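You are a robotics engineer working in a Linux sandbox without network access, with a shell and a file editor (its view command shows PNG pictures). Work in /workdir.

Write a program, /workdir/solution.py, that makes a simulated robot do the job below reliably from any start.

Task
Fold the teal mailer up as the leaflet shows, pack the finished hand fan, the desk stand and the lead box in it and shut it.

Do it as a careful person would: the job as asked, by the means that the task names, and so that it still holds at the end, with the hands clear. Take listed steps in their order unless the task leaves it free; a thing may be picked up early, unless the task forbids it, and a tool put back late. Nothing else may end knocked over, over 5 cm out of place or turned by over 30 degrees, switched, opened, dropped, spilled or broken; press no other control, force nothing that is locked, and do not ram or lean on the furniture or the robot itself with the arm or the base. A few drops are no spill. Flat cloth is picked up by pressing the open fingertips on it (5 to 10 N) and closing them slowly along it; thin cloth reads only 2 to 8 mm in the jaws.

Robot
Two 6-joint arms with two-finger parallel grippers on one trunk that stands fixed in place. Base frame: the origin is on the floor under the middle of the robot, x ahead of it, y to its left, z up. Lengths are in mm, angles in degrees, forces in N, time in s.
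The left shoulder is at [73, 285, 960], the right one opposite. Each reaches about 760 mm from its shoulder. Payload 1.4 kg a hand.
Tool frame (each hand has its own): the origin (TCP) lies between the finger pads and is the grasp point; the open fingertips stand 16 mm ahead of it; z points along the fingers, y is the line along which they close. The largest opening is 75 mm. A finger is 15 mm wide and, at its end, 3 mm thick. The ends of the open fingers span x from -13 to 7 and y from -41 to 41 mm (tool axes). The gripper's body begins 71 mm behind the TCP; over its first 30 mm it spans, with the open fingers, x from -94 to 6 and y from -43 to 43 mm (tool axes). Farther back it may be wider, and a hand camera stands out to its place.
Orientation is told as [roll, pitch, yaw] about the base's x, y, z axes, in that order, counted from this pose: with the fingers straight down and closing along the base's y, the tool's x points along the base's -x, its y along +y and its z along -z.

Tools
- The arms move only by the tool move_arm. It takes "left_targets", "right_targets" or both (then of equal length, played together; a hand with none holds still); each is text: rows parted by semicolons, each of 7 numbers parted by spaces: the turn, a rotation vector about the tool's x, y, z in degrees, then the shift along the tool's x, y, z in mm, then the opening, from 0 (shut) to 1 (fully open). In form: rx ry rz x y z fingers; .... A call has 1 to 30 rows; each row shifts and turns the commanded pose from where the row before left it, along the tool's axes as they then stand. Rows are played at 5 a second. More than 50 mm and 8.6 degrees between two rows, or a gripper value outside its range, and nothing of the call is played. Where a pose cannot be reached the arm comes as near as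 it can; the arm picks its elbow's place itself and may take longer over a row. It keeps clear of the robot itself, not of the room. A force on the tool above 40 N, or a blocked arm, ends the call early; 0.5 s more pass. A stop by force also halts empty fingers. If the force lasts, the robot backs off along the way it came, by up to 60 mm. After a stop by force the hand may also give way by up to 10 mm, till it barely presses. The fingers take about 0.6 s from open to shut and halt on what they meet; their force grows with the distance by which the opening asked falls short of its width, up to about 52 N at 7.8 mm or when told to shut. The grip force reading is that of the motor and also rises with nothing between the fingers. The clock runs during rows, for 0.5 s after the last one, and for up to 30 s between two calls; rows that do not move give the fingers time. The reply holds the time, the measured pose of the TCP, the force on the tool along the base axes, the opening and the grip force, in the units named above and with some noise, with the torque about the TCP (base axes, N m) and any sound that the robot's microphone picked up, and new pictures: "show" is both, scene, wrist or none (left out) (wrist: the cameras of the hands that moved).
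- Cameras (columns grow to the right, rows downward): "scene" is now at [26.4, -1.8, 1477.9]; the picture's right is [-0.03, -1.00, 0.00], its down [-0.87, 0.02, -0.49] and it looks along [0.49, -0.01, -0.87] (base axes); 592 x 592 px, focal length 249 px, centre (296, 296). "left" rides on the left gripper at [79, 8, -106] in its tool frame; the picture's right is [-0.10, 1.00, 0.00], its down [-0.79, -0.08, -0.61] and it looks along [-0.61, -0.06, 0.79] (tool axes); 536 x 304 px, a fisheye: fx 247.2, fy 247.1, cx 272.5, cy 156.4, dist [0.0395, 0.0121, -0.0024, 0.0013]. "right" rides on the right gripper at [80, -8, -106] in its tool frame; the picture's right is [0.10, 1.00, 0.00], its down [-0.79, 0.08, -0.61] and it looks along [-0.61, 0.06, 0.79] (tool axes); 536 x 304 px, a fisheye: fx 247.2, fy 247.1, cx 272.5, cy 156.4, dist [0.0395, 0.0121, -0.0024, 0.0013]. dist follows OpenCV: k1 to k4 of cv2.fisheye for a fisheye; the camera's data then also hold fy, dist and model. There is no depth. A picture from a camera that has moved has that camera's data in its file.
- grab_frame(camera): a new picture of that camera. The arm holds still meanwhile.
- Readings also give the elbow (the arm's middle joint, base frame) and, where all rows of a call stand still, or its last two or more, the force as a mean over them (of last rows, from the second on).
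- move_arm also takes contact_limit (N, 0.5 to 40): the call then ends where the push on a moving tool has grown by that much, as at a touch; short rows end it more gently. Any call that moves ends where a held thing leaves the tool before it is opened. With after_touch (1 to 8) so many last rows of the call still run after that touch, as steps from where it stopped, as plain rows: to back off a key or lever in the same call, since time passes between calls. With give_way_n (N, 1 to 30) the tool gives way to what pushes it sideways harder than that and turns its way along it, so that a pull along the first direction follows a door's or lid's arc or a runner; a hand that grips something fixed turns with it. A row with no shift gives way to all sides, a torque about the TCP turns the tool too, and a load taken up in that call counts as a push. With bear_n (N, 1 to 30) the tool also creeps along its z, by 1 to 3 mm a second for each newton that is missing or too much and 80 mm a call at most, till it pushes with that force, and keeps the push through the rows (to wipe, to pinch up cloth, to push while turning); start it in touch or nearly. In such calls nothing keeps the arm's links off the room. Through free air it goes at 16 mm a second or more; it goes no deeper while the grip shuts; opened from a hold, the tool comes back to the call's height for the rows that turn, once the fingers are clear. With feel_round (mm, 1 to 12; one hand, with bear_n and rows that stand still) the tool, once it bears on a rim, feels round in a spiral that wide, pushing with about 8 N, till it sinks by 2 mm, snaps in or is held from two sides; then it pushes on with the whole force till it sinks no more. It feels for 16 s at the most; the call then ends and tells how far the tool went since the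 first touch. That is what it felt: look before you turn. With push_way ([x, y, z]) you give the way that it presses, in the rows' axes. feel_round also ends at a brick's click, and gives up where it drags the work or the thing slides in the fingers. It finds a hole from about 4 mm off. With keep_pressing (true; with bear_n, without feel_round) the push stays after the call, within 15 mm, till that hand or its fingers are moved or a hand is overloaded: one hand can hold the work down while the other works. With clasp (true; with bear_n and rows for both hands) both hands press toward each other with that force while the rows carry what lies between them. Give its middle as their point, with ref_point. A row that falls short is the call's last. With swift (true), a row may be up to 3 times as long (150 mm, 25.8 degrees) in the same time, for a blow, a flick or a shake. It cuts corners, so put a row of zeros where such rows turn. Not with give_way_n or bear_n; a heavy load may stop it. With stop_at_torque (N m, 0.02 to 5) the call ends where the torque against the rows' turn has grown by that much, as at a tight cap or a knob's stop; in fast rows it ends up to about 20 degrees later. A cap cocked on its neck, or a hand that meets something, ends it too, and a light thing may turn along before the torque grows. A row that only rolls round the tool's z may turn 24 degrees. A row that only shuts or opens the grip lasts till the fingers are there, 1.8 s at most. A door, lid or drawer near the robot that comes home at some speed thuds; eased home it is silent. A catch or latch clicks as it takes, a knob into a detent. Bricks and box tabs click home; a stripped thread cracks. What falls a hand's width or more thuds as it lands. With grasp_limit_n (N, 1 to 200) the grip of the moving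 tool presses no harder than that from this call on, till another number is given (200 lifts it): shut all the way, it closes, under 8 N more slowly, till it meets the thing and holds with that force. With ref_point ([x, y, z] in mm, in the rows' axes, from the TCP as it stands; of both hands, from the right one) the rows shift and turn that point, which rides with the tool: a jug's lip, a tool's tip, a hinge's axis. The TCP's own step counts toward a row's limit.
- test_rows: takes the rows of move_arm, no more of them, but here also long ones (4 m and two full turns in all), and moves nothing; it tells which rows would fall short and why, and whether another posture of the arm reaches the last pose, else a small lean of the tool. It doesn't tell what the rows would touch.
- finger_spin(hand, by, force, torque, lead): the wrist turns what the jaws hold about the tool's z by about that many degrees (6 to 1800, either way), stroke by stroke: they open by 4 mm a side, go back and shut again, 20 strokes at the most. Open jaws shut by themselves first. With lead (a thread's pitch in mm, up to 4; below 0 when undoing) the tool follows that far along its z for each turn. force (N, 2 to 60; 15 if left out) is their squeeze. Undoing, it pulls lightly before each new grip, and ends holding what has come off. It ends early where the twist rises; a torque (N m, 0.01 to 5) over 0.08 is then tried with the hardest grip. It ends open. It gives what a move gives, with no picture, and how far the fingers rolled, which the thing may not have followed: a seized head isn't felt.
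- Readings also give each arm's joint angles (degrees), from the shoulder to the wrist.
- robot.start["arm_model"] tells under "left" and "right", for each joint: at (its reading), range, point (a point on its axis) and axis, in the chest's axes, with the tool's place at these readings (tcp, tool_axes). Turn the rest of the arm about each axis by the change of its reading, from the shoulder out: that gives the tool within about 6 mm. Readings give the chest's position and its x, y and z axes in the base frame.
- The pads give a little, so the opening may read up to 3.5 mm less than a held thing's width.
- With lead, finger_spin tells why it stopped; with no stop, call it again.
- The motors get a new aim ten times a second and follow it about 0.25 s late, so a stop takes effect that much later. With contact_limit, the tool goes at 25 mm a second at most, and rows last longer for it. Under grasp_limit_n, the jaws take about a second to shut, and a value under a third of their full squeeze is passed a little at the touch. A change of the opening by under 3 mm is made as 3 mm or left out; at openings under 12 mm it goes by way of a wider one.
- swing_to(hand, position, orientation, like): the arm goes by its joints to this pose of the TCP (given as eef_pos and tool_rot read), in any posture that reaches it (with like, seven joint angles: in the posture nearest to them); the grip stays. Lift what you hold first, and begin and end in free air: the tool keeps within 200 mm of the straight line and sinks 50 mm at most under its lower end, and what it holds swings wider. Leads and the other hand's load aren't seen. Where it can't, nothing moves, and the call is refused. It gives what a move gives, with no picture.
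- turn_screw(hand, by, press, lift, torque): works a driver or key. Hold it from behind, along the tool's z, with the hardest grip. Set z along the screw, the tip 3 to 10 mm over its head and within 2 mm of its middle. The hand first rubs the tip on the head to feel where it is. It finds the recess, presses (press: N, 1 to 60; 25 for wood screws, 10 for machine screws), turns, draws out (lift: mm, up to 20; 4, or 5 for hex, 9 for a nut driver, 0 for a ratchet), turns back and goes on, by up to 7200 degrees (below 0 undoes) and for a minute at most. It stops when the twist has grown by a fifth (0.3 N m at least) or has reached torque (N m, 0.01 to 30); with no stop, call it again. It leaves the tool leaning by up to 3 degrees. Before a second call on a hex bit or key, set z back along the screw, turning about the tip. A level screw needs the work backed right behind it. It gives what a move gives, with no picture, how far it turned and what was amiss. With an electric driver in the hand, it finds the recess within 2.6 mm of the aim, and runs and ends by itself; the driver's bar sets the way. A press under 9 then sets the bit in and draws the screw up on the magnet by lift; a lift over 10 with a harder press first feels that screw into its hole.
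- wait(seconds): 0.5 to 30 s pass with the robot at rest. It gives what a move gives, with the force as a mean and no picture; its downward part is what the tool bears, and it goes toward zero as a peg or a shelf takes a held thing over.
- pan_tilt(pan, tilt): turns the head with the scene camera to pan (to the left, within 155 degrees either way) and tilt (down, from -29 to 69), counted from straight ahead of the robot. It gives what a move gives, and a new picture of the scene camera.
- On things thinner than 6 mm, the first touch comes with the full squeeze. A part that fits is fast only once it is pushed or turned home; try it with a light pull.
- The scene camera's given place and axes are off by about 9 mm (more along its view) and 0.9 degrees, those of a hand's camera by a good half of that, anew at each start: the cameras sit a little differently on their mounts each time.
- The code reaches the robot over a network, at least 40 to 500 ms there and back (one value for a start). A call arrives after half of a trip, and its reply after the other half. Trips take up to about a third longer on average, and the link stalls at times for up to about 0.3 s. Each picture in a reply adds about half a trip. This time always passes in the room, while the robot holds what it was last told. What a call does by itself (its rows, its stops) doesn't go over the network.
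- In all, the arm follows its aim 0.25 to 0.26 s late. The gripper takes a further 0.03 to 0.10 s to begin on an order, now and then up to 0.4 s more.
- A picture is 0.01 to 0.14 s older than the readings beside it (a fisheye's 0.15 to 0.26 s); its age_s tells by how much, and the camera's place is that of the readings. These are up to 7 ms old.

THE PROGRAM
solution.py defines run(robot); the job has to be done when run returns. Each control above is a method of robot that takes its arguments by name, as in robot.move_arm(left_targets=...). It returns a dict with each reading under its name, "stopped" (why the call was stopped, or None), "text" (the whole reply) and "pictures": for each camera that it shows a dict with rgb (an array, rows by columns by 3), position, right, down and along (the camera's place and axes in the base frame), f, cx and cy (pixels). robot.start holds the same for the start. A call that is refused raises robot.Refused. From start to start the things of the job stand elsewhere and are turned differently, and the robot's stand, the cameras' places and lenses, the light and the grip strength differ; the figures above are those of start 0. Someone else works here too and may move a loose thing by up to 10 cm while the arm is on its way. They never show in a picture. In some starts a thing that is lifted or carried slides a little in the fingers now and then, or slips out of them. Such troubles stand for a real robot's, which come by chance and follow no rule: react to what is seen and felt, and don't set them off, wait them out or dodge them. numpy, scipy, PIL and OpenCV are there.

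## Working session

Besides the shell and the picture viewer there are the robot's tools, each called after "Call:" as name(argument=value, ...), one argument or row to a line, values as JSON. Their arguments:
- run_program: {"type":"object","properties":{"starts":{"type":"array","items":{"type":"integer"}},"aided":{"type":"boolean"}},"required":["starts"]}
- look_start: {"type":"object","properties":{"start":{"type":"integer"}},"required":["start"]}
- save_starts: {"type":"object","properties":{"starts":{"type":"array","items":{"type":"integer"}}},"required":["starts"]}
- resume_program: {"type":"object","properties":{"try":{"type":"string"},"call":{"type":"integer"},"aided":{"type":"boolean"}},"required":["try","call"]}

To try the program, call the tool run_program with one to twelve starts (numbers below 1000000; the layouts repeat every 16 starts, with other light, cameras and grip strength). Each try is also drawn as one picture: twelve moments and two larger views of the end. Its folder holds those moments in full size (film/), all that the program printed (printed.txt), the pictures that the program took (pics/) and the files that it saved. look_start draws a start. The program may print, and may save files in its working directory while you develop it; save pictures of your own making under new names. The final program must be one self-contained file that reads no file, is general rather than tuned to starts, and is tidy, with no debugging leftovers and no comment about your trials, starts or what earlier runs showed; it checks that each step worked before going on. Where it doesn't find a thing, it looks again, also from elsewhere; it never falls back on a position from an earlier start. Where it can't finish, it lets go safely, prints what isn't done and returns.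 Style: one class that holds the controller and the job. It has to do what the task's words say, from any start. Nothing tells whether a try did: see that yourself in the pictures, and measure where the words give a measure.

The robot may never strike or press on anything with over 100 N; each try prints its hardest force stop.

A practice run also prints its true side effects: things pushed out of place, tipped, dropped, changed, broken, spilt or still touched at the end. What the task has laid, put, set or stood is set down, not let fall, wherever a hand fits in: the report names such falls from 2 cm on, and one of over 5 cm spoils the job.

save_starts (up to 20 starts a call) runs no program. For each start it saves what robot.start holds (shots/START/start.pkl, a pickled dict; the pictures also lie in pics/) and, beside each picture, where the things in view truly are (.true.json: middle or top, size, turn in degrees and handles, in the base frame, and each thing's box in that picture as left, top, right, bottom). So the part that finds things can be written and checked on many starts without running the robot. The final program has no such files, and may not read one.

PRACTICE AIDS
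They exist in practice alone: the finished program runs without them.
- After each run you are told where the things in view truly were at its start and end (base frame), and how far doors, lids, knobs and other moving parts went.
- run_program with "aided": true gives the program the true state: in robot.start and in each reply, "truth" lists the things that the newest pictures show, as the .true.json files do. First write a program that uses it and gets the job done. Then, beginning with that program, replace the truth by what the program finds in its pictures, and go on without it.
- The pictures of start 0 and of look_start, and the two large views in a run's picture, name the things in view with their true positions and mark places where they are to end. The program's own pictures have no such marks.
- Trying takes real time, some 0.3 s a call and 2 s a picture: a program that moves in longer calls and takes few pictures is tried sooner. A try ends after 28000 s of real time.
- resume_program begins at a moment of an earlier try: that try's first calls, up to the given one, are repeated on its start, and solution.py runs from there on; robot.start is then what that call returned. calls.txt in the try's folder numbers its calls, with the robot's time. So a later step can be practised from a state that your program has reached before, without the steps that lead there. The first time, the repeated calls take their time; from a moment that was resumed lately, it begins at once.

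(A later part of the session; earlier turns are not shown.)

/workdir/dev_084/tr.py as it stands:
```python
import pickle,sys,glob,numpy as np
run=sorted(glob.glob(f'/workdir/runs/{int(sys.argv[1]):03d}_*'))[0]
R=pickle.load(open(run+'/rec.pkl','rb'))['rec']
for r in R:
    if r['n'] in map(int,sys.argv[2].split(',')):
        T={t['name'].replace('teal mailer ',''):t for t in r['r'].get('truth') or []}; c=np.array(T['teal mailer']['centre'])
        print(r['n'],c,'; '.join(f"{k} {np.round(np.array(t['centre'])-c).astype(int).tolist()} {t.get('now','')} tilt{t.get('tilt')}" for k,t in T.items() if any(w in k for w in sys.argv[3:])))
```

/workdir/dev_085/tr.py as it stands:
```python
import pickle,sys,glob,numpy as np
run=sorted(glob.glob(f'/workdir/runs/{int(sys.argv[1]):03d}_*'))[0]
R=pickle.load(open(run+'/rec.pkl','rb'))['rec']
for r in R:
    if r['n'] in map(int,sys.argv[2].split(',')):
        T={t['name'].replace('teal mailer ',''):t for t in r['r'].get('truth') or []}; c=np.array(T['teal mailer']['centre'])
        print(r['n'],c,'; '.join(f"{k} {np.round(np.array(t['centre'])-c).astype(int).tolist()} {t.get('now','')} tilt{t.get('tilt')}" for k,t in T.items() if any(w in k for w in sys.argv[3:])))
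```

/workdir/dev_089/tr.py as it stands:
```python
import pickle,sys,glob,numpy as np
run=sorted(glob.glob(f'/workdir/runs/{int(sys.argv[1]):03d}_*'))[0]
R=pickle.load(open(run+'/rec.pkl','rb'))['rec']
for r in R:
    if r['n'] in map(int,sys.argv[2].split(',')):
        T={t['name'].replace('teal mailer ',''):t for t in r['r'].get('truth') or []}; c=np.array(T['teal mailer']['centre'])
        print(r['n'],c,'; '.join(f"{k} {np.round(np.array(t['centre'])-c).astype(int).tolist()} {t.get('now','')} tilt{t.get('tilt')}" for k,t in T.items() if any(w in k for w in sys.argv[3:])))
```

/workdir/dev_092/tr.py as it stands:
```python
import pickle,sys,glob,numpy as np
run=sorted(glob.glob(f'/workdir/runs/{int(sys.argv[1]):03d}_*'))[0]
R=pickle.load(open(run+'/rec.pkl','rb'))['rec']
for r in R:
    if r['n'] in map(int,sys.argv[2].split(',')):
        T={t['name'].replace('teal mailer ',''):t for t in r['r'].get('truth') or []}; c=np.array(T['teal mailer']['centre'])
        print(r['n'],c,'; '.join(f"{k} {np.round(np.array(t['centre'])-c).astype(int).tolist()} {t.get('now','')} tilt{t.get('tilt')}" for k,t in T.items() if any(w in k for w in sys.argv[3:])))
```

```bash
cd /workdir && cat dev/g5.py
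```

```text
    # ------------------------------------------------------------------ shutting

    @staticmethod
    def on_lid(lid, point):
        """A point of the lid's frame (from its crease outward, left, inward) in the box frame."""
        return vec(64.5, 0, 66.5) + turn(Y, -90 - lid) @ point

    def hold_side_wall(self, hand):
        """Pinch a finished side wall from above."""
        lean = (0, 25, 0)
        for _ in range(3):
            self.go(hand, ((-55, 200, 130), lean, 0.4), step=35)
            if not self.locate():
                raise RuntimeError('the box does not stand as it should')
            self.go(hand, ((-48, 112, 95), lean), step=30)
            self.go(hand, ((-40, 112, 72), lean), ((-30, 111, 40), lean), step=14)
            if self.pinch(((-30, 110, 40), lean, 0), hand, widest=13):
                self.note_grip(hand, hinged=False)
                self.note_step('side wall', hand)
                return
            self.leave_side_wall(hand)
        raise RuntimeError('the side wall was missed')

    def fold_flap(self, hand):
        """Pinch the tuck flap from its side and fold it in, while the lid leans back."""
        def way(lid, flap, opening=0.0, force=0.0, back=0.0):
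            R = turn(Z, -8) @ turn(X, -90) @ DOWN
            point = vec(124.7, 0, 0) + turn(Y, -flap) @ (vec(24, 58, 0) - back * R[:, 2])
            return self.on_lid(lid, point), turn(Y, -90 - lid - flap) @ R, opening, force * vec(cosd(lid), 0, sind(lid))

        for _ in range(4):
            self.go(hand, ((45, 260, 215), (60, 10, 10), 0.7), step=35)
            self.locate(lid=5, flap=10)
            lid, flap = self.angles['lid'] + 0.5 * (self.angles['back'] - 90), self.angles['flap']
            if flap > 52:
                return
            flap *= flap > 15
            self.go(hand, way(lid, flap, 0.7, back=70), step=35)
            self.go(hand, way(lid, flap, 0.7), step=14)
            if self.pinch(way(lid, flap), hand):
                self.note_step('flap', hand)
                self.go(hand, *[way(-a / 5.5, a, force=2 + a / 35) for a in np.linspace(flap, 118, 7)[1:]], step=14)
                self.call('wait', seconds=4)
                self.note_step('held', hand)
                self.go(hand, way(-8, 90, force=2), way(0, 68), step=16)
                lid, flap, self.angles['flap'] = 0, 64, 67
            self.go(hand, *[way(lid, flap, 0.45, back=back) for back in (0, 0, 0, 75)], step=16)
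        raise RuntimeError('the tuck flap does not stay folded')

    def at_wing(self, wing, opening=0.0, back=0.0):
        """The waypoint of a hand that pinches a wing of the upright lid."""
        R = turn(X, max(wing, 9)) @ turn(Z, -14) @ turn(X, -90) @ DOWN
        point = vec(70, 101.7, 0) + turn(X, wing) @ vec(0, 34, 0) - back * R[:, 2]
        return self.on_lid(1, point), turn(Y, -91) @ R, opening, -Z * (opening == 0)

    def fold_wings(self):
        """Pinch both wings, and bend each in turn past square while the other hand holds the box."""
        def as_seen(*stages):
            return {hand: [self.way(hand, *way(min(self.angles[hand + '_wing'], 70), *stage)) for stage in stages]
                    for hand in HANDS}

        def arc(start, end):
            return [way(wing) for wing in np.linspace(start, end, 5)[1:]]

        way = self.at_wing
        for far in (112, 116, 120, None):
            self.both(((0, 270, 170), (45, 10, 20), 0.6), step=35)
            self.locate(left_wing=12, right_wing=12, lid=6)
            wings = self.angles['left_wing'], self.angles['right_wing']
            if min(wings) > (57 if far else 50):
                return
            if not far:
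                raise RuntimeError('the wings do not stay folded')
            self.move(**as_seen((0.6, 60)), step=35)
            self.move(**as_seen((0.6,)), step=14)
            self.move(**as_seen(*[(0,)] * 5), grasp_limit_n=200)
            self.two('wings')
            if all(1 < self.reading[hand + '_opening'] < 6 for hand in HANDS):
                self.both(*arc(np.clip(max(wings), 5, 55), 55), step=14)
                for hand in HANDS:
                    self.go(hand, *arc(55, far), step=14)
                    self.call('wait', seconds=4)
                    self.two('held')
                    self.go(hand, *arc(far, 62), step=14)
                self.angles.update(left_wing=62, right_wing=62)
            self.move(**as_seen((0.6,), (0.6,), (0.6,), (0.6, 55)), step=14)

    def astride(self, lid, wing, width=55, force=0.0, press=0.0, out=0.0, lean=15):
        """The waypoint of a hand that has one finger on a wing and the other on the back of the lid."""
        R = turn(X, -lean) @ turn(Z, -45) @ np.column_stack([X, Z, -Y])
        point = vec(88, 101.7 + out, 0) + turn(X, wing) @ vec(0, 35, -1.5)
        T = turn(Y, -90 - lid)
        return self.on_lid(lid, point), T @ R, width / 75, T @ vec(0, -force, press), (5, width / 2 + 1, 16)

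    def tuck_wings(self):
        """Hold both wings in and draw the lid down; tells whether they are caught inside the side walls."""
        way = self.astride
        self.both(way(2, 65, out=45), step=30)
        self.both(way(2, 65, force=1), way(2, 80, force=3), way(2, 98, force=5, lean=18), step=8)
        self.two('in')
        self.both(way(8, 98, 42, 5, 1, lean=20), way(20, 98, 40, 5, 2, lean=22), step=8)
        self.two('20')
        self.both(way(32, 98, 40, 5, 2, lean=25), way(42, 98, 40, 5, 2.5, lean=25), step=8)
        self.two('42')
        self.both(way(56, 110, 40, 2, 2, lean=25), way(66, 110, 40, 2, 2.5, lean=25), step=8)
        self.call('wait', seconds=3)
        self.two('66')
        self.both(way(50, 100, 52, lean=25), way(42, 70, 55, out=35, lean=25), step=12)
        self.both(((-10, 230, 190), (20, 10, 80), 0.8), step=30)
        self.angles.update(left_wing=86, right_wing=86, lid=30)
        self.origin = self.to_base((-20, 0, 0))
        self.locate(left_wing=8, right_wing=8, lid=10, flap=10)
        return self.angles['lid'] > 18

    def look_at_lid(self):
        """Find the box anew, and the lid's angle from where the teal ends: the lid itself is printed."""
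        picture, lids = self.shot('scene'), np.arange(16, 104)
        edges = [[self.on_lid(lid, (126, y, 0)) for y in range(-80, 81, 10)] for lid in lids]
        for _ in range(3):
            found = self.locate(picture)
            teal = np.median(sample(picture['card'][0], project(picture, *picture['view'], self.to_base(edges))), 1)
            lid = lids[np.argmax(np.r_[teal[:-1] > 0.5, True])]
            self.angles.update(lid=lid, flap=62 if lid < 90 else 90)
        if not found:
            raise RuntimeError('the box does not stand as it should')
        return lid

    def reopen_lid(self):
        """Raise a lid whose flap has come down outside the front wall, with the fingertips under the flap."""
        def way(lid, across, below):
            point = vec(124.7, 0, 0) + turn(Y, -self.angles['flap']) @ vec(44, across, 0)
            return self.on_lid(lid, point) - below * Z, (68, 22, 20), 0

        lid = self.angles['lid']
        self.go('left', ((-60, 220, 130), (55, 20, 30), 0), way(lid, 145, 24), step=25)
        self.go('left', way(lid, 74, 24), way((lid + 36) / 2, 74, 14), way(36, 74, 14), step=8)
        self.note_step('lifted', 'left')
        self.go('left', way(40, 74, 22), way(40, 160, 22), ((-10, 230, 190), (20, 10, 80)), step=14)

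    def on_flap(self, lid, along, width, force=0.0, press=0.0):
        """The waypoint of the left hand with one finger on the tuck flap and the other on the back of the lid."""
        push = turn(Y, -90 - lid) @ (-force * unit((along, 0, 18)) + press * Z)
        return self.way('left', self.on_lid(lid, vec(along, 0, 36)), (17, max(lid - 45, 21 - lid / 2), 90),
                        width / 75, push, (0, -width / 2 - 1, 16))

    def on_top(self, lid, rake, width, press=0.0, off=0.0):
        """The waypoint of the left hand with its rear finger on the lid, and leaning by the rake from square to it."""
        return self.way('left', self.on_lid(lid, vec(70, 0, -2 - off)), (12, lid - 90 + rake, 90), width / 75,
                        turn(Y, -90 - lid) @ (press * vec(0.15, 0, 1)), (0, width / 2 + 1, 16))

    def tuck_flap(self):
        """Bend the flap in till it passes the front wall, and press the lid home; the other hand backs the box."""
        def backstop(force):
            return self.way('right', (73, 11, 40), lean, 0, (-force, 0, 0))

        def found():
            x, _, z = self.where('left', (0, -27, 16)) - self.on_lid(0, (0, 0, 0))
            return math.hypot(x, z), math.degrees(math.atan2(-x, z)) - 19

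        way, lean, start = self.on_flap, (51, -5, 25), self.angles['lid'] - 9
        behind = [self.way('right', point, lean, 0) for point in ((90, 170, 110), (100, 22, 48))]
        above = self.way('left', (-20, 130, 210), (20, 10, 90), 0.72)
        self.move(left=[above, way(start - 12, 152, 54)], right=behind, step=30)
        for _ in range(3):
            self.move(right=[backstop(0)], step=3)
            before = self.origin
            if not self.locate() or np.linalg.norm(self.origin - before) < 6:
                break
        self.move(left=[way(start, 152, 54), way(max(start + 8, 42), 150, 54, press=1)], step=9)
        self.note_step('A', 'left')
        start = max(start + 8, 43)
        self.move(left=[way(start, 130, 54, 2, 1), way(start + 2, 106, 52, 5, 1.5)],
                  right=[backstop(1.5), backstop(2.5)], step=8)
        for lid in np.linspace(start + 4, 72, 5):
            self.origin = self.to_base((np.clip(self.where('right')[0] - 73, -4, 4), 0, 0))
            self.move(left=[way(lid, 106, 52, 6.5, 2)], step=8)
            self.settle('left', within=4, most=7)
            self.note_step(f'{lid:.0f} {np.round(found())} {self.where("right")} {self.trim["left"]}', 'left', (0, -27, 16))
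        radius, lid = found()
        self.trim['left'] = np.zeros(6)
        if radius < 121 and lid > 65:
            self.move(left=[way(73, 106, 52, 6.5, 4.5), self.on_top(74, 30, 58, 5), self.on_top(77, 12, 72, 4.5)],
                      right=[backstop(2.5), backstop(0)], step=8)
            self.note_step('turned', 'left', (0, 37, 16))
            self.move(left=[self.on_top(82, 3, 75, 5), self.on_top(90, -5, 75, 7)], step=8)
            self.call('wait', seconds=5)
            self.note_step('pressed', 'left', (0, 38, 16))
            self.move(left=[self.on_top(90, -5, 75), self.on_top(90, -5, 75, off=45)], step=10)
        else:
            self.move(left=[way(lid - 10, 110, 52, 4), way(45, 150, 56), way(25, 155, 60)],
                      right=[backstop(0)], step=10)
        self.move(left=[above, self.way('left', (-10, 230, 190), (20, 10, 80))], right=behind[::-1], step=25)
        self.note_step('off', 'left')

    def shut_lid(self):
        """Tuck the flap in, till the lid is seen to stay down."""
        lifted = False
        for _ in range(8):
            lid = self.look_at_lid()
            self.note_step(f'side view {lid}', 'left')
            if lid >= 90:
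                return
            if self.origin[0] < 335:
                break
            if lid < 48:
                self.tuck_flap()
            elif lifted:
                self.press_lid()
            else:
                self.reopen_lid()
            lifted = lid >= 48 and not lifted
        raise RuntimeError('the lid does not stay shut')

    def press_lid(self):
        """Press home a lid whose flap is already behind the front wall."""
        lean = (15, 0, 30)
        self.go('left', ((-30, 120, 150), lean, 0), ((-30, 10, 140), lean), step=25)
        self.go('left', ((-25, 0, 110), lean), ((-30, 0, 68), lean, 0, (0, 0, -3)),
                ((-30, 0, 68), lean, 0, (0, 0, -9)), step=8)
        self.call('wait', seconds=5)
        self.go('left', ((-30, 0, 100), lean), ((-10, 230, 190), (20, 10, 80)), step=20)
```

```bash
cd /workdir && awk '/MARK wings in/{f=1} f' runs/099_start57/log.txt | cut -c1-260 | head -80
```

```text
== MARK wings in call 449 t 789.3
  locate[450] d= [-0.6 -0.3] -0.6 q 0.64 0.05  | box 404 -20 741 2 0 fw=90 liw=99 lwing=86 low=90 lwt=80 l=31 riw=98 row=90 rwt=81 tf=66  tabl=105.9,0.7 tabr=105.9,0.6
  locate[450] d= [-0.7 -0.1] -0.6 q 0.64 0.05  | box 404 -20 741 2 0 fw=90 liw=99 lwing=86 low=90 lwt=80 l=31 riw=98 row=90 rwt=81 tf=66  tabl=105.9,0.7 tabr=105.9,0.6
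  locate[450] d= [-0.6 -0.2] -0.6 q 0.64 0.05  | box 404 -20 741 2 0 fw=90 liw=99 lwing=86 low=90 lwt=80 l=31 riw=98 row=90 rwt=81 tf=66  tabl=105.9,0.7 tabr=105.9,0.6
[450] side view 33: l [  9.4 232.9 189. ] e=[-0.8  1.5 -1. ] r=1.6 F=[2.2 0.7 0.8] o=60.1
  locate[453] d= [-0.6  0.1] -0.1 q 0.64 0.05  | box 404 -20 741 2 0 fw=90 liw=99 lwing=86 low=90 lwt=80 l=31 riw=98 row=90 rwt=81 tf=66  tabl=105.9,0.7 tabr=105.9,0.6
[454] A: l [-35.5   1.9 152.5] e=[-0.9  1.9 -1.4] r=0.6 F=[1.3 0.2 1.1] o=54.2
[459] 47 [107.  45.] [ 73.3 -11.9  37.2] [-0.2 -0.4 -1.1 -1.9  2.6 -0.8]: l [-32.3   2.2 112.8] e=[5.3 2.2 0.3] r=1.4 F=[-4.5 -0.1  0.6] o=51.5
[463] 53 [105.  49.] [ 60.7 -11.5  36.8] [ 1.7 -1.  -0.8  3.6 -4.   0.9]: l [-33.1  -0.1 105.2] e=[ 8.9 -0.1  4.1] r=2.1 F=[0.2 1.8 1.8] o=51.9
[467] 60 [107.  56.] [ 64.3 -11.4  36.6] [ 1.7  0.1  0.   3.3 -5.1  1.8]: l [-38.8  -4.5  94. ] e=[ 6.3 -4.5  4.7] r=2.0 F=[0.9 0.8 6.1] o=51.9
[471] 66 [109.  63.] [ 68.2 -11.2  36.4] [ 2.   0.6  0.4  5.1 -5.3  2.3]: l [-43.1  -4.4  82. ] e=[ 3.9 -4.4  4.8] r=1.3 F=[0.9 2.5 4.3] o=51.9
[472] 72 [112.  70.] [ 72.1 -11.2  36.3] [ 2.   0.6  0.4  5.1 -5.3  2.3]: l [-47.5  -1.4  68.8] e=[-0.  -1.4  3.8] r=0.5 F=[ 2.2 -1.8  3.9] o=51.9
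[473] turned: l [13.9 -1.2 94.7] e=[17.1 -1.2 10.5] r=5.0 F=[-0.1  2.3  5.9] o=70.6
[475] pressed: l [ 8.4  1.7 87.7] e=[14.4  1.7 19.1] r=5.0 F=[-0.8  0.5 17.2] o=74.9
[477] off: l [-10.7 229.9 188.8] e=[-0.7 -0.1 -1.2] r=0.5 F=[ 1.9 -0.6  0.4] o=53.4
  locate[478] d= [-0.6 -0.1] -0.5 q 0.61 0.04  | box 368 -12 741 1 0 fw=90 liw=99 lwing=88 low=90 lwt=80 l=42 riw=98 row=90 rwt=81 tf=83  tabl=105.9,0.7 tabr=105.9,0.6
  locate[478] d= [-0.9 -0.7] -0.4 q 0.62 0.04  | box 368 -12 741 1 0 fw=90 liw=99 lwing=88 low=90 lwt=80 l=42 riw=98 row=90 rwt=81 tf=83  tabl=105.9,0.7 tabr=105.9,0.6
  locate[478] d= [-0.8 -0.6] -0.4 q 0.62 0.04  | box 368 -12 741 1 0 fw=90 liw=99 lwing=88 low=90 lwt=80 l=42 riw=98 row=90 rwt=81 tf=83  tabl=105.9,0.7 tabr=105.9,0.6
[478] side view 43: l [  7.4 221.4 188.8] e=[-0.7 -0.1 -1.2] r=0.5 F=[ 1.9 -0.5  0.4] o=53.4
  locate[481] d= [-0.8 -0.4] 0.0 q 0.61 0.03  | box 368 -12 741 1 0 fw=90 liw=99 lwing=88 low=90 lwt=80 l=42 riw=98 row=90 rwt=81 tf=83  tabl=105.9,0.7 tabr=105.9,0.6
[482] A: l [-36.6   1.8 150.9] e=[-2.   1.8 -3. ] r=0.8 F=[0.6 0.3 2.7] o=53.8
[487] 47 [109.  46.] [ 70.9 -12.2  37.6] [ 0.9 -0.8 -0.7  2.5 -1.3  0.9]: l [-34.1   1.4 112.2] e=[ 3.5  1.4 -0.3] r=1.4 F=[ 0.1 -0.7  0.1] o=51.1
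[490] 53 [110.  53.] [ 72.7 -12.1  37.5] [ 1.2 -0.1 -0.4  0.5 -2.4  1.4]: l [-40.8   3.6  99.9] e=[ 1.2  3.6 -1.1] r=1.3 F=[-3.7  4.2  5.2] o=51.1
[491] 60 [110.  59.] [ 72.8 -12.   37.5] [ 1.2 -0.1 -0.4  0.5 -2.4  1.4]: l [-42.8   0.8  89.8] e=[2.3 0.8 0.5] r=0.6 F=[ 1.4 -0.8  2.8] o=51.1
[495] 66 [107.  63.] [ 72.2 -11.7  37.3] [ 1.7  0.5 -0.4  3.8 -3.9  1.4]: l [-41.2  -4.6  81.3] e=[ 5.8 -4.6  4.1] r=1.7 F=[ 1.6 -1.4  3.9] o=51.5
[496] 72 [112.  72.] [ 72.3 -11.6  37.5] [ 1.7  0.5 -0.4  3.8 -3.9  1.4]: l [-47.4   1.   65.2] e=[0.1 1.  0.2] r=1.0 F=[ 1.4 -0.4  3. ] o=51.5
[497] turned: l [ 5.5  1.4 84.4] e=[8.8 1.4 0.2] r=2.9 F=[0.2 1.  3.3] o=72.5
[499] pressed: l [-1.6  5.4 68.7] e=[4.4 5.4 0.1] r=2.3 F=[-0.2  0.9 10.1] o=74.9
[501] off: l [-14.9 232.2 188.5] e=[-4.9  2.2 -1.5] r=1.1 F=[ 2.4 -0.5 -0.6] o=53.8
  locate[502] d= [-14.8   2.1] -2.5 q 0.16 0.04  | box 368 -12 741 1 0 fw=89 liw=99 lwing=89 low=90 lwt=80 l=91 riw=98 row=90 rwt=81 tf=89  tabl=105.9,0.7 tabr=105.7,0.6
  locate[502] d= [-15.1   1.7] -2.5 q 0.16 0.04  | box 368 -12 741 1 0 fw=89 liw=99 lwing=89 low=90 lwt=80 l=91 riw=98 row=90 rwt=81 tf=89  tabl=105.9,0.7 tabr=105.7,0.6
  locate[502] d= [-15.1   1.7] -2.5 q 0.16 0.04  | box 368 -12 741 1 0 fw=89 liw=99 lwing=89 low=90 lwt=80 l=91 riw=98 row=90 rwt=81 tf=89  tabl=105.9,0.7 tabr=105.7,0.6
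[502] side view 98: l [-18.2 229.1 188.5] e=[-5.   1.9 -1.5] r=1.1 F=[ 2.4 -0.4 -0.6] o=53.8
== MARK shut call 502 t 874.5
The mailer is folded, packed and shut.
[506 883s] end: l [-124.6  438.7  204. ] e=[-2.4 -0.4  0. ] r=0.9 F=[-1.6 -0.5 -1.8] o=74.9 | box 368 -12 741 1 0 liw=99 lwing=89 low=90 lwt=80 riw=98 row=90 rwt=81  tabl=105.9,0.7 tabr=105.7,0.6
   items {' fan': (-31, 4, 25, -92, 0), 'tand': (97, 53, 16, 87, 0), ' box': (28, -43, 14, -92, 0)}
== MARK end call 506 t 883.3
```

```bash
cd /workdir && python3 dev/tr.py 099_start57 450 478 | cut -c1-260; cat dev/tr.py | head -40
```

```text
450 grab_ t=None pics=['scene'] box 404 -20 2 tilt 0 liid=31 tuap=66 frll=90 leng=86
451 move_ t=796.0 pics=[] box 404 -20 2 tilt 0 liid=31 tuap=66 frll=90 leng=86 Fl=[-2, 2, -1] Fr=[-5, -2, 0]
452 move_ t=799.0 pics=[] box 404 -20 2 tilt 0 liid=31 tuap=66 frll=90 leng=86 Fl=[-2, 4, -3] Fr=[5, 0, -1]
453 grab_ t=None pics=['scene'] box 404 -20 2 tilt 0 liid=31 tuap=66 frll=90 leng=86
454 move_ t=802.2 pics=[] box 404 -20 2 tilt 0 liid=41 tuap=66 frll=90 leng=88 Fl=[1, 0, 1] Fr=[4, 0, -1]
455 move_ t=804.7 pics=[] box 402 -20 1 tilt 0 liid=52 tuap=109 frll=90 leng=88 Fl=[-7, 2, 6] Fr=[0, -1, 1]
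456 move_ t=805.7 pics=[] box 402 -20 1 tilt 0 liid=56 tuap=116 frll=90 leng=88 Fl=[-1, -3, 5] Fr=[1, -1, 1]
457 move_ t=806.5 pics=[] box 402 -20 1 tilt 0 liid=56 tuap=117 frll=90 leng=88 Fl=[-4, -1, 2] Fr=[0, -1, 2]
458 move_ t=807.3 pics=[] box 402 -20 1 tilt 0 liid=55 tuap=123 frll=90 leng=88 Fl=[-7, 0, 2] Fr=[0, -1, 1]
459 move_ t=808.1 pics=[] box 402 -20 1 tilt 0 liid=47 tuap=133 frll=90 leng=88 Fl=[-4, 0, 1] Fr=[1, -1, 1]
460 move_ t=809.0 pics=[] box 402 -20 1 tilt 0 liid=41 tuap=138 frll=90 leng=88 Fl=[0, -2, 1] Fr=[0, 0, 1]
461 move_ t=809.9 pics=[] box 399 -20 1 tilt 0 liid=39 tuap=138 frll=90 leng=87 Fl=[2, -2, 1] Fr=[0, -1, 0]
462 move_ t=810.7 pics=[] box 391 -20 2 tilt 0 liid=38 tuap=137 frll=90 leng=87 Fl=[1, 0, -1] Fr=[-4, -1, 1]
463 move_ t=811.5 pics=[] box 388 -21 2 tilt 0 liid=37 tuap=137 frll=90 leng=87 Fl=[0, 2, 2] Fr=[-2, 1, 0]
464 move_ t=812.7 pics=[] box 381 -24 3 tilt 0 liid=42 tuap=136 frll=90 leng=88 Fl=[3, -1, 3] Fr=[-2, -1, 1]
465 move_ t=813.5 pics=[] box 381 -24 3 tilt 0 liid=44 tuap=138 frll=90 leng=88 Fl=[1, -1, 4] Fr=[-3, 0, 1]
466 move_ t=814.3 pics=[] box 381 -24 3 tilt 0 liid=44 tuap=138 frll=90 leng=88 Fl=[-2, 3, 3] Fr=[-2, -1, 1]
467 move_ t=815.1 pics=[] box 381 -24 3 tilt 0 liid=44 tuap=138 frll=90 leng=88 Fl=[1, 1, 6] Fr=[-2, -1, 0]
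468 move_ t=816.3 pics=[] box 381 -24 3 tilt 0 liid=52 tuap=139 frll=90 leng=88 Fl=[2, 0, 3] Fr=[-2, -1, 1]
469 move_ t=817.0 pics=[] box 381 -24 3 tilt 0 liid=53 tuap=140 frll=90 leng=88 Fl=[3, -1, 1] Fr=[-2, 0, 1]
470 move_ t=817.8 pics=[] box 379 -24 3 tilt 0 liid=52 tuap=139 frll=90 leng=88 Fl=[0, 2, 3] Fr=[-3, 0, 1]
471 move_ t=818.6 pics=[] box 378 -24 3 tilt 0 liid=52 tuap=139 frll=90 leng=88 Fl=[1, 2, 4] Fr=[-2, -1, 0]
472 move_ t=819.8 pics=[] box 375 -24 4 tilt 0 liid=60 tuap=139 frll=90 leng=88 Fl=[2, -2, 4] Fr=[-2, 0, 2]
473 move_ t=822.5 pics=[] box 376 -24 5 tilt 0 liid=53 tuap=125 frll=90 leng=88 Fl=[0, 2, 6] Fr=[2, 0, 0]
474 move_ t=823.7 pics=[] box 376 -24 5 tilt 0 liid=61 tuap=121 frll=90 leng=88 Fl=[-2, 1, 19] Fr=[1, 0, -1]
475 wait t=829.2 pics=[] box 376 -24 5 tilt 0 liid=62 tuap=121 frll=90 leng=88 Fl=[-1, 0, 17] Fr=[1, 1, -1]
476 move_ t=831.3 pics=[] box 368 -24 5 tilt 0 liid=48 tuap=94 frll=90 leng=88 Fl=[0, 0, -2] Fr=[1, 0, -1]
477 move_ t=834.8 pics=[] box 368 -12 1 tilt 0 liid=42 tuap=83 frll=90 leng=88 Fl=[2, 0, 0] Fr=[-4, 0, 0]
478 grab_ t=None pics=['scene'] box 368 -12 1 tilt 0 liid=42 tuap=83 frll=90 leng=88
import pickle,sys,numpy as np
run,a,b=sys.argv[1],int(sys.argv[2]),int(sys.argv[3])
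d=pickle.load(open(f'/workdir/runs/{run}/rec.pkl','rb'))
for x in d['rec']:
    if not a<=x['n']<=b: continue
    r=x['r']; T={t['name'].replace('teal mailer ','').replace('finished ',''):t for t in (r.get('truth') or [])}
    m=T.get('teal mailer')
    s=f"{x['n']} {x['control'][:5]} t={r.get('t')} pics={list(x['pics'])}"
    if m: s+=f" box {m['centre'][0]:.0f} {m['centre'][1]:.0f} {m['yaw']+90:.0f} tilt {m['tilt']}"
    for k in ('lid','tuck flap','back wall','front wall','left lid wing','right lid wing'):
        if k in T: s+=f" {k[:2]+k[-2:]}={T[k]['now']:.0f}"
    if 'left_wrist_force' in r: s+=f" Fl={np.round(r['left_wrist_force']).astype(int).tolist()} Fr={np.round(r['right_wrist_force']).astype(int).tolist()}"
    print(s)
```

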